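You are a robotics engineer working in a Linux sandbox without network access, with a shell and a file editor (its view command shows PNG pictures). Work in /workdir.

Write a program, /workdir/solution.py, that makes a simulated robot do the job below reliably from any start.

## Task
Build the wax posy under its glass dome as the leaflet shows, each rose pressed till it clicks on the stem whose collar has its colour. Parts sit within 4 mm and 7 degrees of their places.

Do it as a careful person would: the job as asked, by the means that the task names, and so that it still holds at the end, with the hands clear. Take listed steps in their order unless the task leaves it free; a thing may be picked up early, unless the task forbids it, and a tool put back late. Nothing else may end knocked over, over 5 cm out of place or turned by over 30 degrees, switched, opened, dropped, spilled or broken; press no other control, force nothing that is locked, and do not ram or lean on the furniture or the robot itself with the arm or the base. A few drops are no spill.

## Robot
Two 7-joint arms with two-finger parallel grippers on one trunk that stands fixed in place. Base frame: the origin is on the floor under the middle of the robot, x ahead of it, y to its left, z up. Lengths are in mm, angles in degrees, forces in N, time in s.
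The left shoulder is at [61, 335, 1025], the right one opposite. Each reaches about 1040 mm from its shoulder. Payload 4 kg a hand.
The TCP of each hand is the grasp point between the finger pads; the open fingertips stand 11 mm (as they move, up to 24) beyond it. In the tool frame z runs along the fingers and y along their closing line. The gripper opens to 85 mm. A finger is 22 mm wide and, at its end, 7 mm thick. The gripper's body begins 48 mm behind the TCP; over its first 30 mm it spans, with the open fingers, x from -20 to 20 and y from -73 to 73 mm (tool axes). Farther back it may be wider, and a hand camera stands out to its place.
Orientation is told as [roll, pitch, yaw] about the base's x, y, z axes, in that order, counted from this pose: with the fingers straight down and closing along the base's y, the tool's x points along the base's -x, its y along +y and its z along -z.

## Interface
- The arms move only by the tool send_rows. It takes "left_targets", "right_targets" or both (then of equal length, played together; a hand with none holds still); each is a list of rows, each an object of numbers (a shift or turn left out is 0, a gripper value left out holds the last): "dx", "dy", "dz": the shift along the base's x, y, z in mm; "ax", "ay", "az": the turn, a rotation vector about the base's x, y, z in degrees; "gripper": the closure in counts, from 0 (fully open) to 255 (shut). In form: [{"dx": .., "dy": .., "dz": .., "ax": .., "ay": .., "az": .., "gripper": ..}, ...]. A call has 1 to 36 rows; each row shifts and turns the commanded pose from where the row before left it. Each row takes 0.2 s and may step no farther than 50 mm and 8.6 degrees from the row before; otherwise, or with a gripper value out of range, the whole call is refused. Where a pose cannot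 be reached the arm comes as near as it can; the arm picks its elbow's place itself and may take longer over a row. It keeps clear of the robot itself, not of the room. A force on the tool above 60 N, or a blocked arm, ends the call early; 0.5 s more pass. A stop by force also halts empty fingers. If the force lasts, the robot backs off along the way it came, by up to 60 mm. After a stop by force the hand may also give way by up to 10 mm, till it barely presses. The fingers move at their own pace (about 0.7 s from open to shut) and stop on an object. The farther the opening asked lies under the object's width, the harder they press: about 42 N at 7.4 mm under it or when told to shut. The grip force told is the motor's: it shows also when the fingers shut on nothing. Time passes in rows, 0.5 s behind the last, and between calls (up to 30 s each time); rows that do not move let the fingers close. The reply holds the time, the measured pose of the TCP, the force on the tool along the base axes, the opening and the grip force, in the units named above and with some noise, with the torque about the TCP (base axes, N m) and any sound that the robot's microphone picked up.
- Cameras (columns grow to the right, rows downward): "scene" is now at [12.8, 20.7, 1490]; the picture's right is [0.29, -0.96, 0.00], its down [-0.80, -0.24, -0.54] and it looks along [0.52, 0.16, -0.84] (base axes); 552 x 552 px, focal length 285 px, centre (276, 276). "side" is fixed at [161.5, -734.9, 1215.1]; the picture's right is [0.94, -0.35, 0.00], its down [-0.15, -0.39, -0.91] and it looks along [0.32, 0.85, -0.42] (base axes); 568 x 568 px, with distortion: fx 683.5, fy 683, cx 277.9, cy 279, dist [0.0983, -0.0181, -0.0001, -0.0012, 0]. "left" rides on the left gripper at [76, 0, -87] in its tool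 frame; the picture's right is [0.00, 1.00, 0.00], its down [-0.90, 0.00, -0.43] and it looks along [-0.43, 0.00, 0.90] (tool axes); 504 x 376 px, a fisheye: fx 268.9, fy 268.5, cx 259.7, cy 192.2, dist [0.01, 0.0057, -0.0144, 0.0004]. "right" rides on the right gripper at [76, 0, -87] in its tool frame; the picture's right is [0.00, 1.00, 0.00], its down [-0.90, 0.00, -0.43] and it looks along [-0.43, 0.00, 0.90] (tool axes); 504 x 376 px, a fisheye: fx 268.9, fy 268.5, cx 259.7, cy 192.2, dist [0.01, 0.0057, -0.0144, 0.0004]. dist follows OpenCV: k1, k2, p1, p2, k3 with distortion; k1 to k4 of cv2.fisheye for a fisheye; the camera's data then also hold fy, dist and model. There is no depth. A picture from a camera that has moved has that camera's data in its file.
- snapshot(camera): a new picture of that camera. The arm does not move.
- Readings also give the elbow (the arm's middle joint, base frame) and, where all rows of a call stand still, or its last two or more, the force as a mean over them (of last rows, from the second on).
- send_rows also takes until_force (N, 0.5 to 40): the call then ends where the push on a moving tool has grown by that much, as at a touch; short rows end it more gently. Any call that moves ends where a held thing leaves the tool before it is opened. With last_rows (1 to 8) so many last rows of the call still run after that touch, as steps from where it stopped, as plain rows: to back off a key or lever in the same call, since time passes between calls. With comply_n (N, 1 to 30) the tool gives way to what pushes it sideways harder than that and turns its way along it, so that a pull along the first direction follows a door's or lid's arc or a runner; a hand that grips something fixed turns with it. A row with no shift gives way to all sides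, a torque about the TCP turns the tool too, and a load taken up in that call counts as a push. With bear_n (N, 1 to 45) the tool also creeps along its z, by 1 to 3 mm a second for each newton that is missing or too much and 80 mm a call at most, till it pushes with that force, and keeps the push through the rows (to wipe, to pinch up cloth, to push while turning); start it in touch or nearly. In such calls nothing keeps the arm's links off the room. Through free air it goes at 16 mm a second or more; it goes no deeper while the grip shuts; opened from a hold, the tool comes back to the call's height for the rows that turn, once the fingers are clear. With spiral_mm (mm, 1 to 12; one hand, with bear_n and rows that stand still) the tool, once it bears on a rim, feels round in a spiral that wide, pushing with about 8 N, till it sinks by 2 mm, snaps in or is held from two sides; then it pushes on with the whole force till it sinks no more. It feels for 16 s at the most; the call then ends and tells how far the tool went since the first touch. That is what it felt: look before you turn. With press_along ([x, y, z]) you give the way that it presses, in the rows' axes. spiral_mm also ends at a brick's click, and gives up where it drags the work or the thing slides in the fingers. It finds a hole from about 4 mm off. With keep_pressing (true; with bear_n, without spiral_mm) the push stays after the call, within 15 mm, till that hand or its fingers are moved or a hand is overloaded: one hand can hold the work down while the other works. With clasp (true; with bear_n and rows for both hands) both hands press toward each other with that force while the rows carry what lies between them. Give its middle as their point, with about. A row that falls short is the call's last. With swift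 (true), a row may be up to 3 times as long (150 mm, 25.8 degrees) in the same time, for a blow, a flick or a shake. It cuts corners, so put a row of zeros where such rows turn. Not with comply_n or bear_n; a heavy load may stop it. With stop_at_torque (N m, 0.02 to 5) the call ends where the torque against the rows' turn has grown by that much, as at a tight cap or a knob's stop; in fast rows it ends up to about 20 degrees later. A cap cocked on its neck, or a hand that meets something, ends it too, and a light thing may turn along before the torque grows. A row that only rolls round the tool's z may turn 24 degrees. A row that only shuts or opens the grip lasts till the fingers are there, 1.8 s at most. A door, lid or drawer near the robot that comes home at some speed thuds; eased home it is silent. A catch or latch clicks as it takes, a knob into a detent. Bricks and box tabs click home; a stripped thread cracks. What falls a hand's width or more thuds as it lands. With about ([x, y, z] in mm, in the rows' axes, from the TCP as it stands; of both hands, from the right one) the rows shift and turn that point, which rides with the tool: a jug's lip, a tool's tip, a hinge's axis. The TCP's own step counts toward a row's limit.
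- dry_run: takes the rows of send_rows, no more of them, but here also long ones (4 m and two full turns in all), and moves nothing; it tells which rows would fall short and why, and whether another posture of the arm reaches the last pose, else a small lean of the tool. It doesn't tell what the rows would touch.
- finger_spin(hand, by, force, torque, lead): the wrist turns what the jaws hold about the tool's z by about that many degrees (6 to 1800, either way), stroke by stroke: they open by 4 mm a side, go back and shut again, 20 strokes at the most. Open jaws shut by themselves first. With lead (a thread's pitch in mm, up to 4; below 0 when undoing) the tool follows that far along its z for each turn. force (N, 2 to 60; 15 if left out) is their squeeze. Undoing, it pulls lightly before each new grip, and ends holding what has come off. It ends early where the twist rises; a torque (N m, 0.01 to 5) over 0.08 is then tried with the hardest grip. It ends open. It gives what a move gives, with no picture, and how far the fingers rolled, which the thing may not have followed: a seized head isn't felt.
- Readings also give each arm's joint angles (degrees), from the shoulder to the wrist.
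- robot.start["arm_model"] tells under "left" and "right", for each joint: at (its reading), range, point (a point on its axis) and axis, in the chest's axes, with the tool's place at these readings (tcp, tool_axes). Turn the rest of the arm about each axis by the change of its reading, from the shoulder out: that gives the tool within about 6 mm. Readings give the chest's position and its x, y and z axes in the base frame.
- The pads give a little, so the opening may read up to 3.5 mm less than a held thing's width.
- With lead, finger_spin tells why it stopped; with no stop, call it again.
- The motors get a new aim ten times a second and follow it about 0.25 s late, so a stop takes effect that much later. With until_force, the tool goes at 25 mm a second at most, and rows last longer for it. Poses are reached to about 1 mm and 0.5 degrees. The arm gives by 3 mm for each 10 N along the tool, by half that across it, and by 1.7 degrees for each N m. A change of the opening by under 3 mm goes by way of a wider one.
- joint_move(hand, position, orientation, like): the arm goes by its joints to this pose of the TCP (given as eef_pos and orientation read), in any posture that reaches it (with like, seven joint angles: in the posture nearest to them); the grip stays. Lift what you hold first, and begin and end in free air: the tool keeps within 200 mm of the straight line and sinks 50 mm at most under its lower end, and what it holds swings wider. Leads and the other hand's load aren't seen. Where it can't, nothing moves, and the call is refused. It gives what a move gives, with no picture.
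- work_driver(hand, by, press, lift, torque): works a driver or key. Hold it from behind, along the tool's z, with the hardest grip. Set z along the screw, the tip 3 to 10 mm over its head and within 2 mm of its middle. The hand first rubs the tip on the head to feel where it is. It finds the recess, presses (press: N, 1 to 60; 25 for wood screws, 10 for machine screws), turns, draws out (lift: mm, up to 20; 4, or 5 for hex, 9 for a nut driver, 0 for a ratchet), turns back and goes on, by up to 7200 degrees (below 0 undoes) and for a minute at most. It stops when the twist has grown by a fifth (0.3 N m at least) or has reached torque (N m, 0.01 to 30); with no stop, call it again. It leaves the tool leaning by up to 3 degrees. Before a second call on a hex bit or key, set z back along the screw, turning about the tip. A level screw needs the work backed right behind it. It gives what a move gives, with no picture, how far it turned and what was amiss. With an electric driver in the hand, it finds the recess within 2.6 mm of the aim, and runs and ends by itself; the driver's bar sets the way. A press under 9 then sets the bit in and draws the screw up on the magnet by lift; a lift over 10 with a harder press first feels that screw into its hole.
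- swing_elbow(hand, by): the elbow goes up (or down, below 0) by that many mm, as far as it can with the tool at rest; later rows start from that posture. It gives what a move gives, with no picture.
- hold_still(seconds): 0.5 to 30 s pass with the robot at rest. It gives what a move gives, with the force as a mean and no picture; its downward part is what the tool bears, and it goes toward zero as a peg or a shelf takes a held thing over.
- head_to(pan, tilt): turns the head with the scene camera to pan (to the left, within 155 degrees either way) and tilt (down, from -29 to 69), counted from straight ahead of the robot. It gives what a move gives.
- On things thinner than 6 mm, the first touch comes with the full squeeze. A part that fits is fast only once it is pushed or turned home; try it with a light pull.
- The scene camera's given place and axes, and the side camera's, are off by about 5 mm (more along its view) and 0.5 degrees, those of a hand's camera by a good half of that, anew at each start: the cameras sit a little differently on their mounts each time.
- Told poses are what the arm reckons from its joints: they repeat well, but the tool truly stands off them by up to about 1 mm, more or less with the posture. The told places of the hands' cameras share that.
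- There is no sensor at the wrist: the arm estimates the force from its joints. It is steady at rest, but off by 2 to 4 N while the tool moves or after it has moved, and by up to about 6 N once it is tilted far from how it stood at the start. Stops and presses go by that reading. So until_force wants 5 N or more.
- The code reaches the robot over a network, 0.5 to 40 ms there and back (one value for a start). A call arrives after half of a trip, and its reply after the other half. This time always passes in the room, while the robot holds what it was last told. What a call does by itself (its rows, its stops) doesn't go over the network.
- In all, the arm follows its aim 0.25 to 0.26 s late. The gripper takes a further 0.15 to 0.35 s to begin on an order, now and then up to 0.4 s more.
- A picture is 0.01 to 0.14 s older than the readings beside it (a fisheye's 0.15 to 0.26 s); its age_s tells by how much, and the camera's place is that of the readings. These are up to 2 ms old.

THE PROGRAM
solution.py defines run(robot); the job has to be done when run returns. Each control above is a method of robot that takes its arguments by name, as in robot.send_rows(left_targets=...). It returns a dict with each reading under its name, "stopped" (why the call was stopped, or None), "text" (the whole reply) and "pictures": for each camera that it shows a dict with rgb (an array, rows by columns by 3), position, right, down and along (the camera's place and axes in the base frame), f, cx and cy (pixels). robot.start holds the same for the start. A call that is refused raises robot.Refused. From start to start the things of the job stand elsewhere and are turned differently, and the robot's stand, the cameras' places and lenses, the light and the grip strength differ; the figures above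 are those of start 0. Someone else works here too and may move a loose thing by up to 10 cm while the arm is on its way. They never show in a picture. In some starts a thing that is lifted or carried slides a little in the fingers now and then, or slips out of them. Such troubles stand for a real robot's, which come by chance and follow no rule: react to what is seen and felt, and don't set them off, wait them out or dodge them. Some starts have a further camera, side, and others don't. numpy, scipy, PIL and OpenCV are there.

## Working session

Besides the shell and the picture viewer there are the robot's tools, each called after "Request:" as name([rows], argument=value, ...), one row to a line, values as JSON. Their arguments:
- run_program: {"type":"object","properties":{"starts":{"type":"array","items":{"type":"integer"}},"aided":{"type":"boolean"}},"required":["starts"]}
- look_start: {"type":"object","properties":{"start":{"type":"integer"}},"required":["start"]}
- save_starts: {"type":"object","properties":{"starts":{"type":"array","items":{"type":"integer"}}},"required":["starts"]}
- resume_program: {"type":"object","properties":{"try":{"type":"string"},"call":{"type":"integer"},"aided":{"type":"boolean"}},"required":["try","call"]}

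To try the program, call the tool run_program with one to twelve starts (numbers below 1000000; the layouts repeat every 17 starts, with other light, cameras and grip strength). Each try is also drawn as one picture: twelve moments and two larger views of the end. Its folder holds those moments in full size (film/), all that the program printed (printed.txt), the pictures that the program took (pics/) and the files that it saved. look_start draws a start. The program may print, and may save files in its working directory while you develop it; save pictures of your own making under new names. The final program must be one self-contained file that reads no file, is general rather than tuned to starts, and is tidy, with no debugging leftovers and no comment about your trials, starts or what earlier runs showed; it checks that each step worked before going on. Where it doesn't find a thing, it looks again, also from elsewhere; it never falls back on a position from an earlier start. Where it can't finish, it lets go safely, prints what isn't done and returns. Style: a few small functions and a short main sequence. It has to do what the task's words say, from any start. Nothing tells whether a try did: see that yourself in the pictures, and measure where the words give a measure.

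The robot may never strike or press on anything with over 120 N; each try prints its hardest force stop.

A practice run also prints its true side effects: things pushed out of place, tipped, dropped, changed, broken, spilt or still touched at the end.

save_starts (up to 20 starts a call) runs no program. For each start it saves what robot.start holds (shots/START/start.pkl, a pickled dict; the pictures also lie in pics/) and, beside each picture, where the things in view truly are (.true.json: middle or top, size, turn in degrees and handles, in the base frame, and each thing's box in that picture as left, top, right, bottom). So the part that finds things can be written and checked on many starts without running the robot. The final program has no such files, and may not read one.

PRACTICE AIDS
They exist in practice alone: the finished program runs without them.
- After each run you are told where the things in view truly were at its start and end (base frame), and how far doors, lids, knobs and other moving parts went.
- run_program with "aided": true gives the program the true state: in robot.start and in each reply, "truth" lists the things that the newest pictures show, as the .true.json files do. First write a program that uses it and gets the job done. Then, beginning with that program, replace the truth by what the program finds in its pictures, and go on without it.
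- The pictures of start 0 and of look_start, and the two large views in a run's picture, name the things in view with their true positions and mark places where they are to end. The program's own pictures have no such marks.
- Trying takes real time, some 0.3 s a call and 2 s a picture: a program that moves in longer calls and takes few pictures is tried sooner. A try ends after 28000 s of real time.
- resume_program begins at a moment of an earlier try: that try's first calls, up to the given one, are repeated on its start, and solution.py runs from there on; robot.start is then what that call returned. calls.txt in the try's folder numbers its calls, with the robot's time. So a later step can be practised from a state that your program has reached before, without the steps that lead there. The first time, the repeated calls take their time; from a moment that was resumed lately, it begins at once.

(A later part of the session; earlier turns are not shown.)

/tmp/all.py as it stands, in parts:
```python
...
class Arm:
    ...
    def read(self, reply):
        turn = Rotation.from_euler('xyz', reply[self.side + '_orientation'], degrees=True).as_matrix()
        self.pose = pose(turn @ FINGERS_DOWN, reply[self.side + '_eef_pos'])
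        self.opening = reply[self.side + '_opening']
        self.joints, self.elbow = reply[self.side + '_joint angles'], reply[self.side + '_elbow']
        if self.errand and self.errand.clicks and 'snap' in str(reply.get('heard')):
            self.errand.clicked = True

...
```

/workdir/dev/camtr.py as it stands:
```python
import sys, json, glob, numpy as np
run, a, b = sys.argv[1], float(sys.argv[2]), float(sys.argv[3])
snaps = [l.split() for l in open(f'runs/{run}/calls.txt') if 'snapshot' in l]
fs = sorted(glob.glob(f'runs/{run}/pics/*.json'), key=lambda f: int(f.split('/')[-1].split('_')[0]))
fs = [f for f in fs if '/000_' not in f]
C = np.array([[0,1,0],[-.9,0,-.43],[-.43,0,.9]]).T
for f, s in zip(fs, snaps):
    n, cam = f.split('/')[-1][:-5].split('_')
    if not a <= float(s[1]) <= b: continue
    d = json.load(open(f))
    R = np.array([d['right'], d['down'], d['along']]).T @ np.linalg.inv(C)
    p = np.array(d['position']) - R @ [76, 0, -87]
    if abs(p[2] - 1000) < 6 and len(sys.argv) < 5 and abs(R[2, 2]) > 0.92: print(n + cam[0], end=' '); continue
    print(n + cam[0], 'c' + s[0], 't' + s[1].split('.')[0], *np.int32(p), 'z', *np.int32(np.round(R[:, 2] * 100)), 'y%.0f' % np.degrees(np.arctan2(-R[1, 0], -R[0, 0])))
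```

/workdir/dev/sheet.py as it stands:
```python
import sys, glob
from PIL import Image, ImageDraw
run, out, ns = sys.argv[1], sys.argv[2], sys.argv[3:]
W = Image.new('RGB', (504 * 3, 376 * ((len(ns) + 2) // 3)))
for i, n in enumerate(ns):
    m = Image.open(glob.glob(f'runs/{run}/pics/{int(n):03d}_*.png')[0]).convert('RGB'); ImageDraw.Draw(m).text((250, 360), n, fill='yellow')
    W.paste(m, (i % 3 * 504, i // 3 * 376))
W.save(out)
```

View /workdir/pics/f4.png

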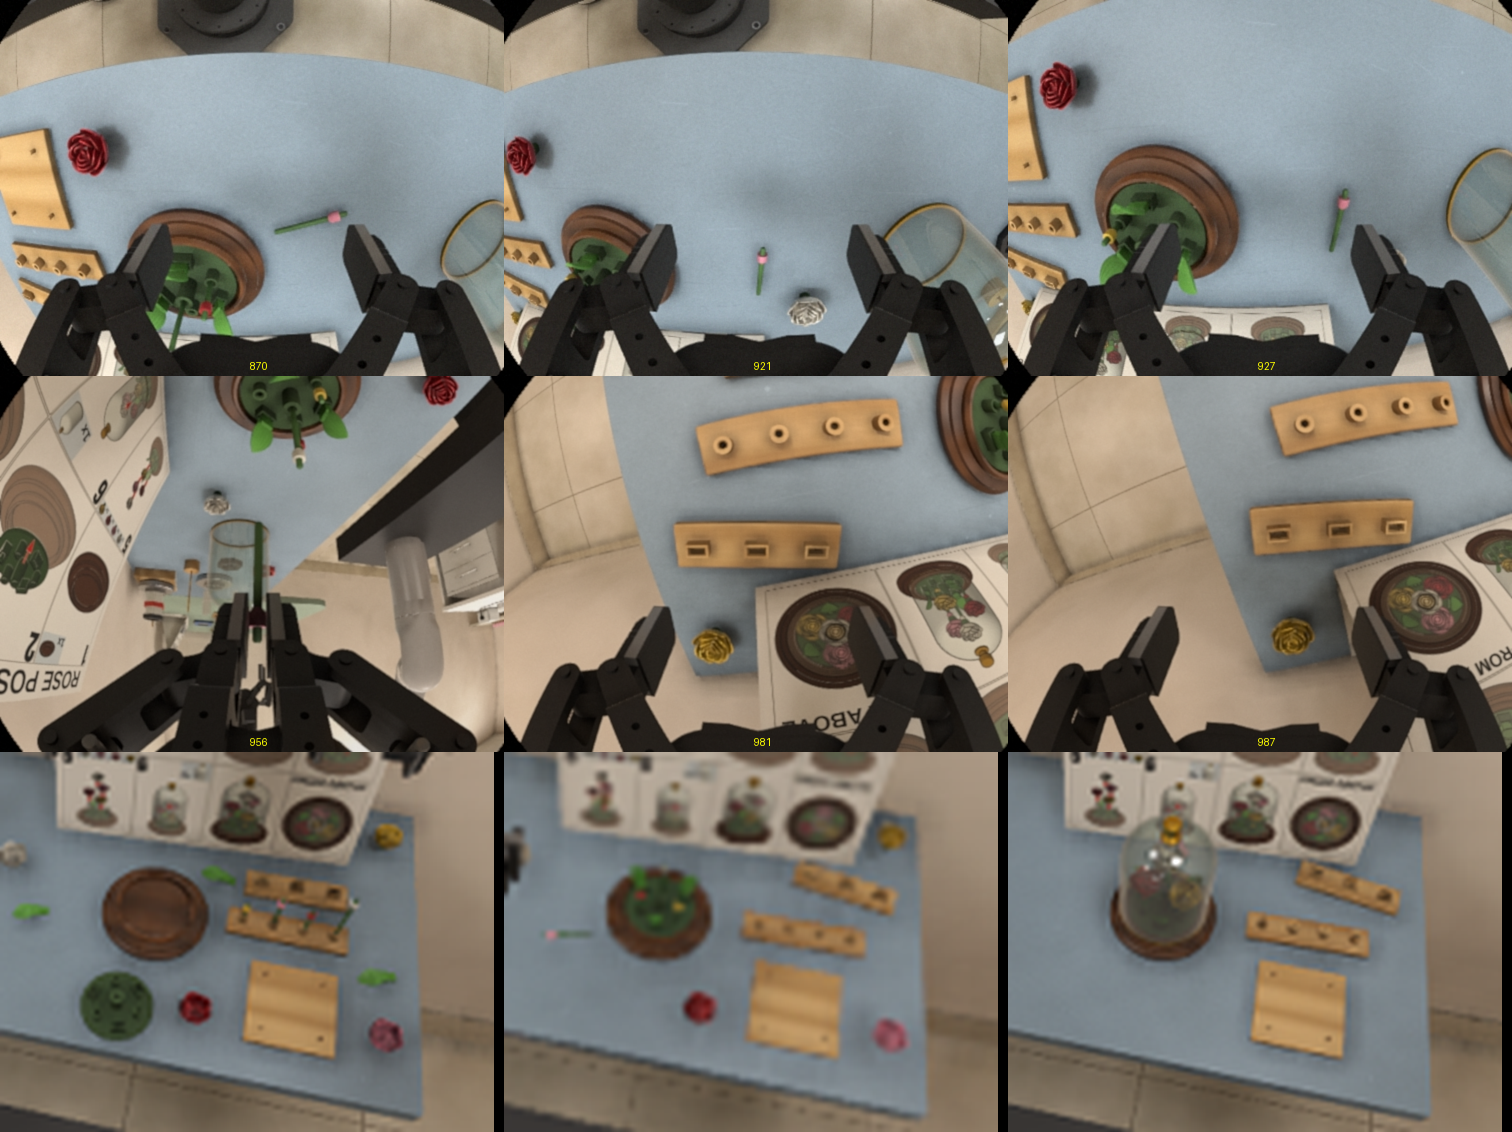

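```bash
cd /workdir && python3 dev/camtr.py 037_start202568 330 1010; cat runs/037_start202568/printed.txt | cut -c1-80
```

```text
309l c273 t344 503 -127 843 z 26 0 -97 y-180
312l c276 t347 505 -126 808 z 26 0 -97 y-180
340l c302 t379 369 183 854 z 0 1 -100 y-0
346l c308 t384 311 119 855 z 0 0 -100 y0
352l c314 t388 370 53 854 z 0 0 -100 y-0
361l c322 t401 390 111 832 z 57 42 -71 y-143
364l c325 t404 389 111 797 z 57 43 -71 y-143
373l c334 t419 460 21 904 z 23 41 -89 y61
377l c337 t421 459 21 861 z 28 41 -87 y55
390l c350 t431 459 20 855 z 28 41 -87 y55
398l c358 t441 464 -122 866 z -24 -24 -94 y-135
402l c361 t444 465 -121 831 z -24 -24 -94 y-135
411l c370 t453 441 -21 903 z -33 -10 -94 y-164
414l c373 t456 439 -22 853 z -32 -10 -94 y-164
426l c385 t464 440 -23 810 z -32 -10 -95 y-164
431l c389 t467 440 -22 850 z -32 -10 -95 y-164
439l c397 t474 455 -199 880 z -9 -33 -94 y-105
442l c400 t477 456 -200 844 z -8 -33 -94 y-105
456l 462l 468l 474l 484r 490r 496r 502r 508r 515r 521r c476 t563 434 -20 843 z 0 0 -100 y-0
527r c482 t567 374 -84 843 z 0 0 -100 y0
533r c488 t571 433 -149 842 z 0 0 -100 y-0
542r c496 t583 456 -163 890 z 9 -33 -94 y-75
545r c499 t586 457 -162 854 z 9 -33 -94 y-75
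554r c508 t597 473 4 983 z 30 -15 -94 y-28
557r c511 t599 475 1 982 z 22 -10 -97 y-29
560r c514 t602 473 2 875 z 24 -10 -97 y-29
570r c523 t609 474 3 983 z 24 -10 -97 y-29
573r c526 t611 473 2 981 z 33 -16 -93 y-29
576r c529 t614 473 3 876 z 30 -15 -95 y-29
588r c541 t623 474 2 834 z 29 -15 -95 y-29
592r c545 t627 474 2 873 z 29 -16 -95 y-29
600r c553 t637 449 -240 919 z 9 -33 -94 y-75
603r c556 t640 449 -241 884 z 9 -34 -94 y-75
613r c565 t650 445 2 1010 z 30 -16 -94 y-28
616r c568 t653 444 2 917 z 30 -16 -94 y-29
634r c586 t666 445 2 863 z 30 -16 -94 y-28
638r c590 t669 444 2 902 z 30 -16 -94 y-28
650l c601 t694 465 -84 833 z 0 0 -100 y90
653l c604 t697 465 -83 799 z 0 0 -100 y99
669l 675l 681l 687l 696r 702r 709r 715r 721r 727r 739l c687 t801 464 -82 836 z 0 0 -100 y90
742l c690 t804 465 -79 800 z 0 0 -100 y96
755l 761l 767l 773l 783r 789r 795r 801r 807r 813r 820r c766 t892 436 -13 846 z 0 0 -100 y0
826r c772 t896 376 -79 845 z 0 0 -100 y0
832r c778 t901 435 -145 845 z 1 1 -100 y-0
843l c789 t925 471 -79 834 z 0 0 -100 y105
846l c792 t928 472 -77 799 z 0 0 -100 y114
859l 865l 871l 878l 887r 893r 900r 906r 912r 918r Looking round again, as the left arm was stopped: stopped in row 7 (left hand): 
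Looking round again, as the left arm fell short.
Looking round again, as the left arm fell short.
Looking round again, as the red stem was missed three times.
The posy stands under its dome.
```

```bash
cd /workdir && python3 dev/camtr.py 037_start202568 1010 1120; python3 dev/sheet.py 037_start202568 pics/f4.png 527 650 653 739 742 826 843 846 893;  awk '($1>=604 && $1<=618)||($1>=690 && $1<=704)||($1>=792 && $1<=803) {printf "%s %s %s; ", $1, $2, substr($4,1,4)}' runs/037_start202568/calls.txt
```

```text
924r c868 t1015 447 -17 847 z 0 0 -100 y0
930r c874 t1019 386 -81 846 z -1 0 -100 y-1
936r c880 t1024 446 -146 846 z 0 0 -100 y0
949l c892 t1046 468 -91 835 z 39 56 -74 y-125
952l c895 t1049 469 -91 799 z 39 56 -74 y-126
961l c904 t1061 439 43 940 z -32 -61 -73 y-118
964l c907 t1063 439 45 864 z -31 -60 -74 y-117
976l c919 t1072 439 45 821 z -31 -60 -74 y-116
980l c923 t1075 438 45 861 z -31 -60 -74 y-116
988l c931 t1082 278 -203 848 z -30 -17 -94 y-150
991l c934 t1085 279 -204 812 z -30 -17 -94 y-150
1001l c943 t1100 429 -25 895 z 25 24 -94 y45
1004l c946 t1102 430 -25 871 z 25 24 -94 y45
1016l c958 t1111 431 -25 875 z 25 25 -94 y45
604 697.6 snap; 605 699.6 send; 606 700.9 send; 607 702.7 send; 608 704.0 send; 609 705.0 send; 610 708.1 send; 611 709.0 send; 612 710.6 send; 613 711.5 send; 614 712.7 send; 615 715.8 send; 616 717.2 send; 617 718.6 send; 618 719.5 send; 690 804.5 snap; 691 806.5 send; 692 808.6 send; 693 809.6 send; 694 812.7 send; 695 813.6 send; 696 815.8 send; 697 816.9 send; 698 818.2 send; 699 820.5 send; 700 821.2 send; 701 822.6 send; 702 823.5 send; 703 823.5 snap; 704 824.3 send; 792 928.1 snap; 793 930.1 send; 794 931.8 send; 795 933.8 send; 796 935.2 send; 797 936.1 send; 798 937.0 send; 799 938.6 send; 800 941.6 send; 801 942.3 send; 802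 943.7 send; 803 944.6 send; 
```

View /workdir/pics/f4.png

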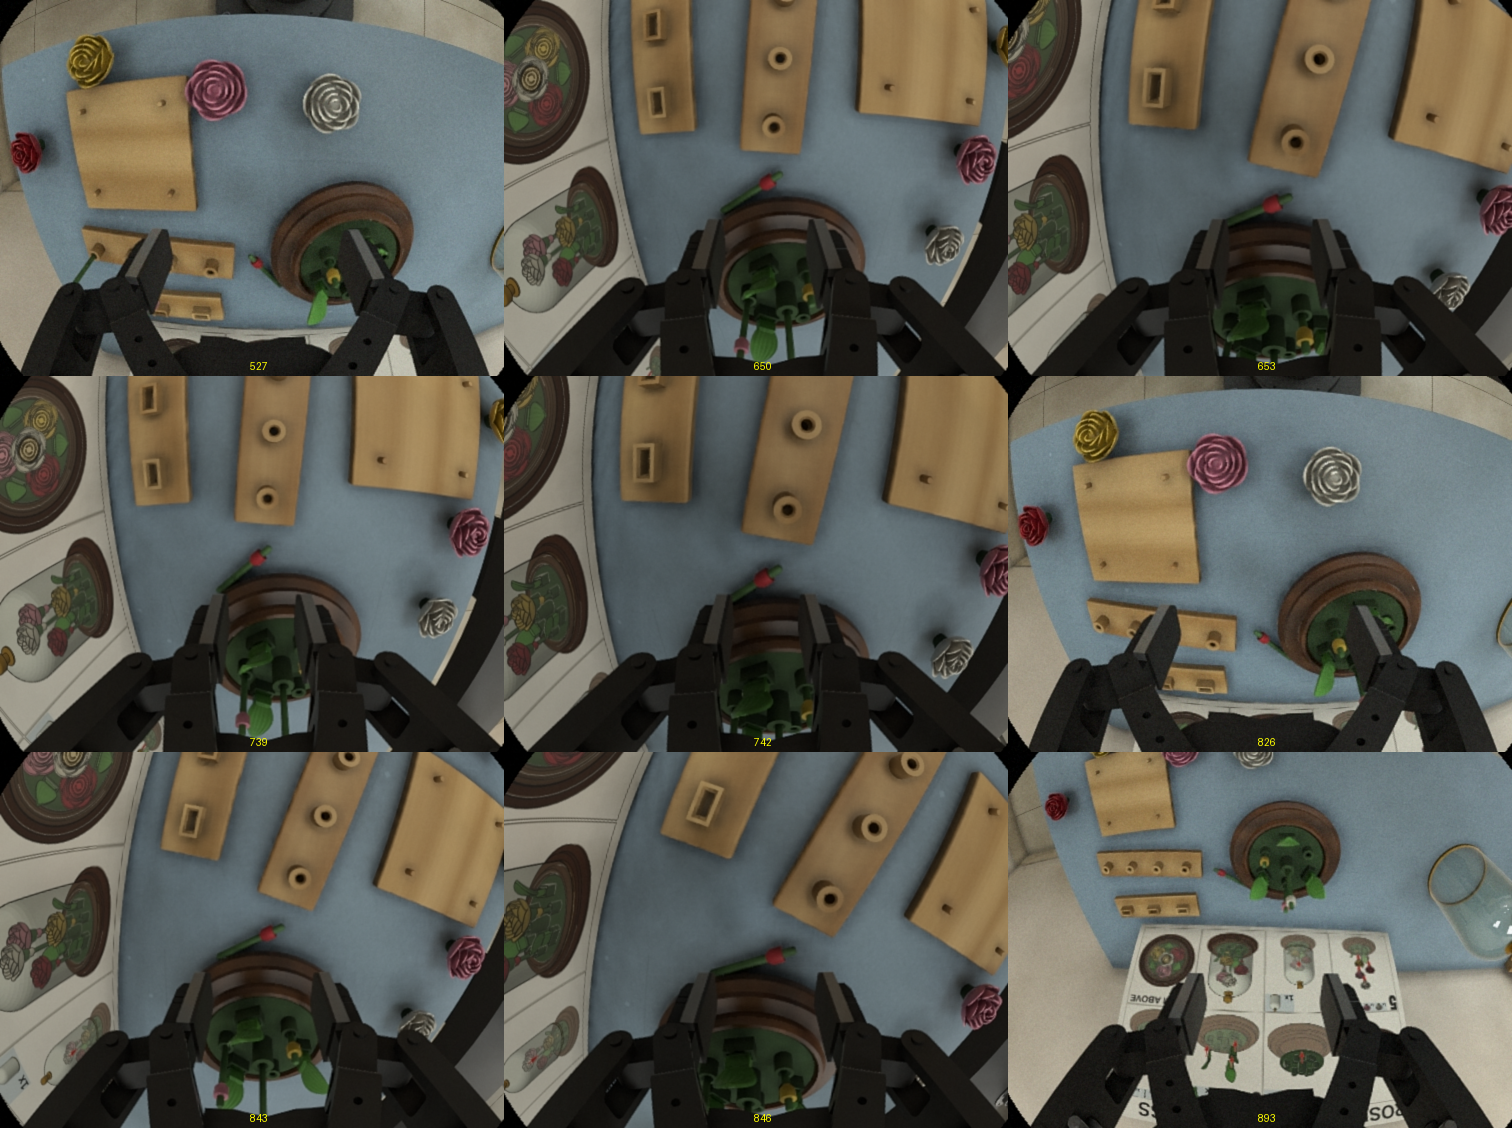

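```bash
cd /workdir && cat > dev/rough.py <<'E'
import glob, re
for f in sorted(glob.glob('runs/0[2-3]*/trace.txt')):
    L = open(f).read().split('\n'); out = []
    for i, l in enumerate(L):
        m = re.search(r'PLAN (\d+) (\w+ stem|leaf) (left|right) ROUGH cost ([\d.]+) \[([^\]]*)\] open (\d+)', l)
        if m and ('stem' in m[2] and float(m[4]) > 9 or float(m[4]) > 14):
            res = next((re.search(r'take (\w+) opening ([\d.]+)', k) for k in L[i+1:i+14] if ' take ' in k), None)
            out.append('%s#%s c%.0f o%s->%s' % (m[2], m[1], float(m[4]), m[6], res and (res[1][0] + res[2])))
    if out: print(f[5:-10], '; '.join(out))
E
python3 dev/rough.py; cat src/15_shapes.py | sed -n 1,96p
```

```text
020_start2 red stem#10 c25 o50->T4.3; red stem#13 c19 o31->F31.0
020_start3 leaf#5 c24 o38->T4.0
020_start7 leaf#5 c33 o62->F62.4; leaf#6 c30 o58->F58.4; leaf#8 c32 o59->F59.2; leaf#9 c30 o59->T4.4
020_start8 leaf#7 c21 o59->T47.9; leaf#8 c20 o28->T14.8
021_start7 leaf#5 c15 o41->T3.6; red stem#13 c12 o22->T9.6
022_start28 leaf#7 c30 o60->T32.7; white stem#14 c10 o27->T9.6
022_start29 red stem#19 c17 o17->F17.3; white stem#24 c17 o18->F18.4; red stem#32 c16 o13->F12.7; red stem#33 c16 o13->F12.7; red stem#34 c14 o17->F16.7; red stem#35 c13 o18->F16.7; red stem#36 c18 o17->F17.3; red stem#37 c14 o12->F12.0; red stem#41 c13 o17->F16.7; red stem#43 c15 o17->F18.1; red stem#44 c18 o17->F17.3
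023_start37 leaf#10 c23 o42->T24.4
023_start42 leaf#4 c20 o35->T23.1; leaf#6 c40 o59->T8.2; leaf#7 c19 o27->T11.9
023_start43 leaf#7 c20 o39->F38.9
023_start47 leaf#5 c22 o29->T15.3; leaf#6 c23 o27->T12.0; leaf#8 c24 o29->F28.8
024_start54 leaf#4 c18 o39->T23.2; pink stem#9 c9 o19->T4.9
024_start55 leaf#6 c21 o36->T4.7
024_start58 leaf#5 c15 o40->F40.0
024_start59 leaf#14 c30 o27->F27.1; leaf#16 c31 o44->F44.4; leaf#19 c30 o35->F35.2; leaf#20 c27 o36->F35.2; leaf#22 c32 o39->F39.1; leaf#23 c28 o27->F27.1; leaf#25 c31 o44->F44.4; leaf#26 c26 o26->F26.5; leaf#27 c32 o39->F39.1; leaf#29 c17 o36->F36.1; leaf#30 c30 o22->F22.1; leaf#33 c31 o39->F38.9
024_start60 leaf#6 c26 o22->T12.3
025_start24 leaf#5 c18 o40->T3.6; leaf#8 c25 o28->T15.1; leaf#9 c18 o27->F27.5; leaf#10 c19 o27->F27.5; leaf#11 c19 o27->T12.1
025_start25 leaf#6 c37 o59->T22.7; leaf#7 c20 o27->T15.2
025_start26 leaf#6 c21 o38->T23.3
025_start71 leaf#4 c16 o43->T23.6
026_start399605 leaf#4 c28 o56->T34.3
026_start590691 leaf#8 c19 o22->T12.5
026_start726605 leaf#6 c39 o59->T48.4; leaf#7 c22 o27->T12.0
026_start824490 leaf#5 c15 o40->T25.1
026_start886095 leaf#6 c15 o36->T23.2
027_start126294 pink stem#12 c24 o27->F26.8; pink stem#13 c20 o28->F28.0; pink stem#14 c18 o21->F20.8; pink stem#15 c16 o38->F38.0
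027_start522753 leaf#4 c25 o47->T23.2
027_start864684 leaf#6 c29 o17->T6.8; leaf#9 c20 o28->T12.1; white stem#15 c18 o17->T4.9
027_start967712 leaf#7 c16 o36->T22.7
# ---------------------------------------------------------------- shapes
# A shape is a list of convex pieces. A part's origin is the middle of its foot and z is its upright axis.

Piece = namedtuple('Piece', 'colour corners rough', defaults=[1])


def box(x, y, z):
    return np.array([(a, b, c) for a in x for b in y for c in z], float)


def lathe(*profile, count=48):
    """Points on circles given as (radius, height)."""
    circle = np.array([toward(a) for a in np.linspace(0, 360, count, endpoint=False)])
    return np.vstack([radius * circle + z * UP for radius, z in profile])


def mirrored(points, axis):
    return points * (1 - 2 * np.eye(3)[axis])


def fingertip(opening):
    """How far the fingertips stand beyond the TCP."""
    return np.sqrt(57.5 ** 2 - (opening / 2 - 5.6) ** 2) - 33


def finger_boxes(opening):
    """Lower and upper corners, in the tool's frame, of boxes that hold the fingers, their links and the palm."""
    y, z = opening / 2, fingertip(opening)
    one = np.array([[(-11, y, z - 38), (11, y + 7, z)], [(-8, y + 7, z - 38), (8, y + 14, z - 6)],
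                    [(-19.5, y + 2, z - 66), (19.5, y + 32, z - 33)],
                    [(-19.5, min(y, 12), -100), (19.5, 60 + 0.15 * opening, z - 50)]])
    return np.vstack([one, np.sort(mirrored(one, 1), axis=1), [[(-20, -38, -100), (20, 38, -46)]]])


PAD_EDGE = np.array([(11, 0, z) for z in np.linspace(-37.7, -10, 6)] + [(0, 0, 0)]
                    + [(5.6, 0, -5.4) + 5.4 * toward(a)[[0, 2, 1]] for a in range(0, 91, 15)])
PAD_FACE = np.vstack([PAD_EDGE, mirrored(PAD_EDGE, 0)])


def pad_shape(view):
    """The dark rubber and the light edge of both finger pads."""
    at = np.array([0, view.opening / 2 + 0.15, fingertip(view.opening)])
    one = [Piece('rubber', np.vstack([PAD_FACE, PAD_FACE + [0, 1.35, 0]]) + at),
           Piece('steel', box([11], [1.35, 6.6], [-37.7, -18]) + at)]
    return one + [Piece(piece.colour, mirrored(piece.corners, 1)) for piece in one]


def holder_shape(seated):
    shape = [Piece('green', lathe((46, 5 * seated), (46, 5), count=72)),
             Piece('green', lathe((8, 5), (8, 32), count=24)), Piece('hole', lathe((2.6, 29.9), count=24))]
    for turn in (0, 120, 240):
        socket, slot = SOCKET_CIRCLE * toward(turn), pose(rot(z=turn + 60), SLOT_CIRCLE * toward(turn + 60))
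        shape += [Piece('green', lathe((6.3, 5), (6.3, 19.2), count=24) + socket),
                  Piece('hole', lathe((2.6, 17.9), count=24) + socket),
                  Piece('green', apply(slot, box([-5.9, 5.9], [-9.5, 9.5], [5, 16.7]))),
                  Piece('hole', apply(slot, box([-3.5, 3.5], [-7.4, 7.4], [17])))]
    return shape


def leaf_shape():
    """The blade bends toward +y."""
    edge = np.array([(8.4, -0.6, 22), (10.1, -0.3, 26), (11.5, 1.1, 30), (11.8, 2.9, 34), (10.9, 5.2, 38),
                     (8.7, 7.9, 41.5), (5.5, 11.2, 44.5), (0, 14.9, 47.4)])
    rib = edge * [0, 1, 1] - edge[:, :1] * [0, 0.25, 0]
    return [Piece('green', box([-6, 6], [-2.1, 2.1], [0, 13])),
            Piece('green', box([-7.6, 7.6], [-2.7, 2.7], [12.7, 22.3])),
            Piece('green', np.vstack([edge, mirrored(edge, 0), rib]))]


def stem_shape(colour, length, sunk=0):
    shape = [Piece('shaft', lathe((1.8, 0), *((2.4, z) for z in np.linspace(1, length - 17, 6)), count=16)),
             Piece(WAX[colour], lathe((2.4, -18.8), (4.9, -14.8), (4.9, -8), count=24) + length * UP),
             Piece('shaft', lathe((2.4, length - 8), (2.4, length - 1), (1.8, length), count=16))]
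    return shape + [Piece('cover', lathe((7, 0), (7, sunk), count=16))] * (sunk > 0)


def rose_shape(colour):
    return [Piece('green', lathe((6, 0), (7.9, 10), count=24)),
            Piece(WAX[colour], lathe((7.9, 10), (15.5, 15.5), (17.9, 19.5), (19.8, 25), (17.1, 29.5), (10.5, 34)), 3)]


def rest_shape(width, length, upright, places):
    return [Piece('wood', box([-width / 2, width / 2], [-length / 2, length / 2], [7, 10])),
            *(Piece('cover', upright + [x, y, 0]) for x, y in places)]


REST_SHAPES = [rest_shape(109, 109, lathe((2, 18), count=6), [(x, y) for x in (-35, 35) for y in (-35, 35)]),
               rest_shape(38, 159, lathe((6.3, 24), count=12), [(0, y) for y in (-60, -20, 20, 60)]),
               rest_shape(38, 139, box([-6, 6], [-9.5, 9.5], [21]), [(0, y) for y in (-48, 0, 48)])]
BASE_SHAPE = [Piece('walnut', lathe((71.7, 2.2), (71.7, 9), (63.5, 18), (52, 27), count=96))]
DOME_SHAPE = [Piece('yellow', lathe((10.7, 171), (10.7, 181.5), (8.5, 183.5), count=24)),
              Piece('yellow', lathe((11.9, 159), (6, 162), count=24)),
              Piece('gilt', lathe((58.7, 1), (58.7, 6), count=72)), Piece('within gilt', lathe((54.5, 3.5), count=72)),
              Piece('glass', lathe((58, 0), (58, 125), (45, 148), (20, 160), count=36))]
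```

```bash
cd /workdir; cmp solution.py dev/solution_v3.py && echo same_as_v3; wc -l solution.py; ls; ls tries 2>/dev/null | tail -15
```

```text
same_as_v3
1634 solution.py
__pycache__
dev
pics
runs
shots
solution.py
src
start0
truth.txt
```

```bash
cd /workdir; cat dev/ends.py; python3 dev/ends.py 037 -1 pics/e037.png; ls runs | tail -14; for d in runs/037_*; do echo $d; cat $d/printed.txt | head -12; done
```

```text
import sys,glob
from PIL import Image, ImageDraw
runs=sorted(glob.glob(f'runs/{sys.argv[1]}_*'))
k=int(sys.argv[2])
W,H=378,282
sheet=Image.new('RGB',(W*4,H*((len(runs)+3)//4)))
for i,r in enumerate(runs):
    p=sorted(glob.glob(r+'/pics/*.png'),key=lambda f:int(f.split('/')[-1].split('_')[0]))
    im=Image.open(p[k]).convert('RGB').resize((W,H))
    ImageDraw.Draw(im).text((4,4),r.split('start')[1],fill=(255,255,0))
    sheet.paste(im,(W*(i%4),H*(i//4)))
sheet.save(sys.argv[3])
035_start185644
036_start185644
037_start185644
037_start202568
037_start219519
037_start228322
037_start24192
037_start333047
037_start402562
037_start427124
037_start697300
037_start755354
037_start769621
037_start976268
runs/037_start185644
Looking round again, as the left arm was stopped: stopped in row 28 (left hand): the held thing left the tool; the commanded pose is now the measured one.
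The posy stands under its dome.
runs/037_start202568
Looking round again, as the left arm was stopped: stopped in row 7 (left hand): the held thing left the tool; the commanded pose is now the measured one.
Looking round again, as the left arm fell short.
Looking round again, as the left arm fell short.
Looking round again, as the red stem was missed three times.
The posy stands under its dome.
runs/037_start219519
Looking round again, as the right arm was stopped: stopped in row 5 (right hand): the held thing left the tool; the commanded pose is now the measured one.
Looking round again, as the red stem is not found.
Looking round again, as the dome is no longer held.
The posy stands under its dome.
runs/037_start228322
Looking round again, as the white stem is no longer held.
The posy stands under its dome.
runs/037_start24192
Looking round again, as the right arm was stopped: stopped in row 7 (right hand): the held thing left the tool; the commanded pose is now the measured one.
The posy stands under its dome.
runs/037_start333047
The posy stands under its dome.
runs/037_start402562
The posy stands under its dome.
runs/037_start427124
The posy stands under its dome.
runs/037_start697300
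The posy stands under its dome.
runs/037_start755354
Looking round again, as the leaf cannot be brought to its seat.
Looking round again, as the leaf cannot be brought to its seat.
The posy stands under its dome.
runs/037_start769621
Looking round again, as the left arm was stopped: stopped in row 4 (left hand): the held thing left the tool; the commanded pose is now the measured one.
Looking round again, as the right arm was stopped: stopped in row 6 (right hand): the held thing left the tool; the commanded pose is now the measured one.
The posy stands under its dome.
runs/037_start976268
The posy stands under its dome.
```

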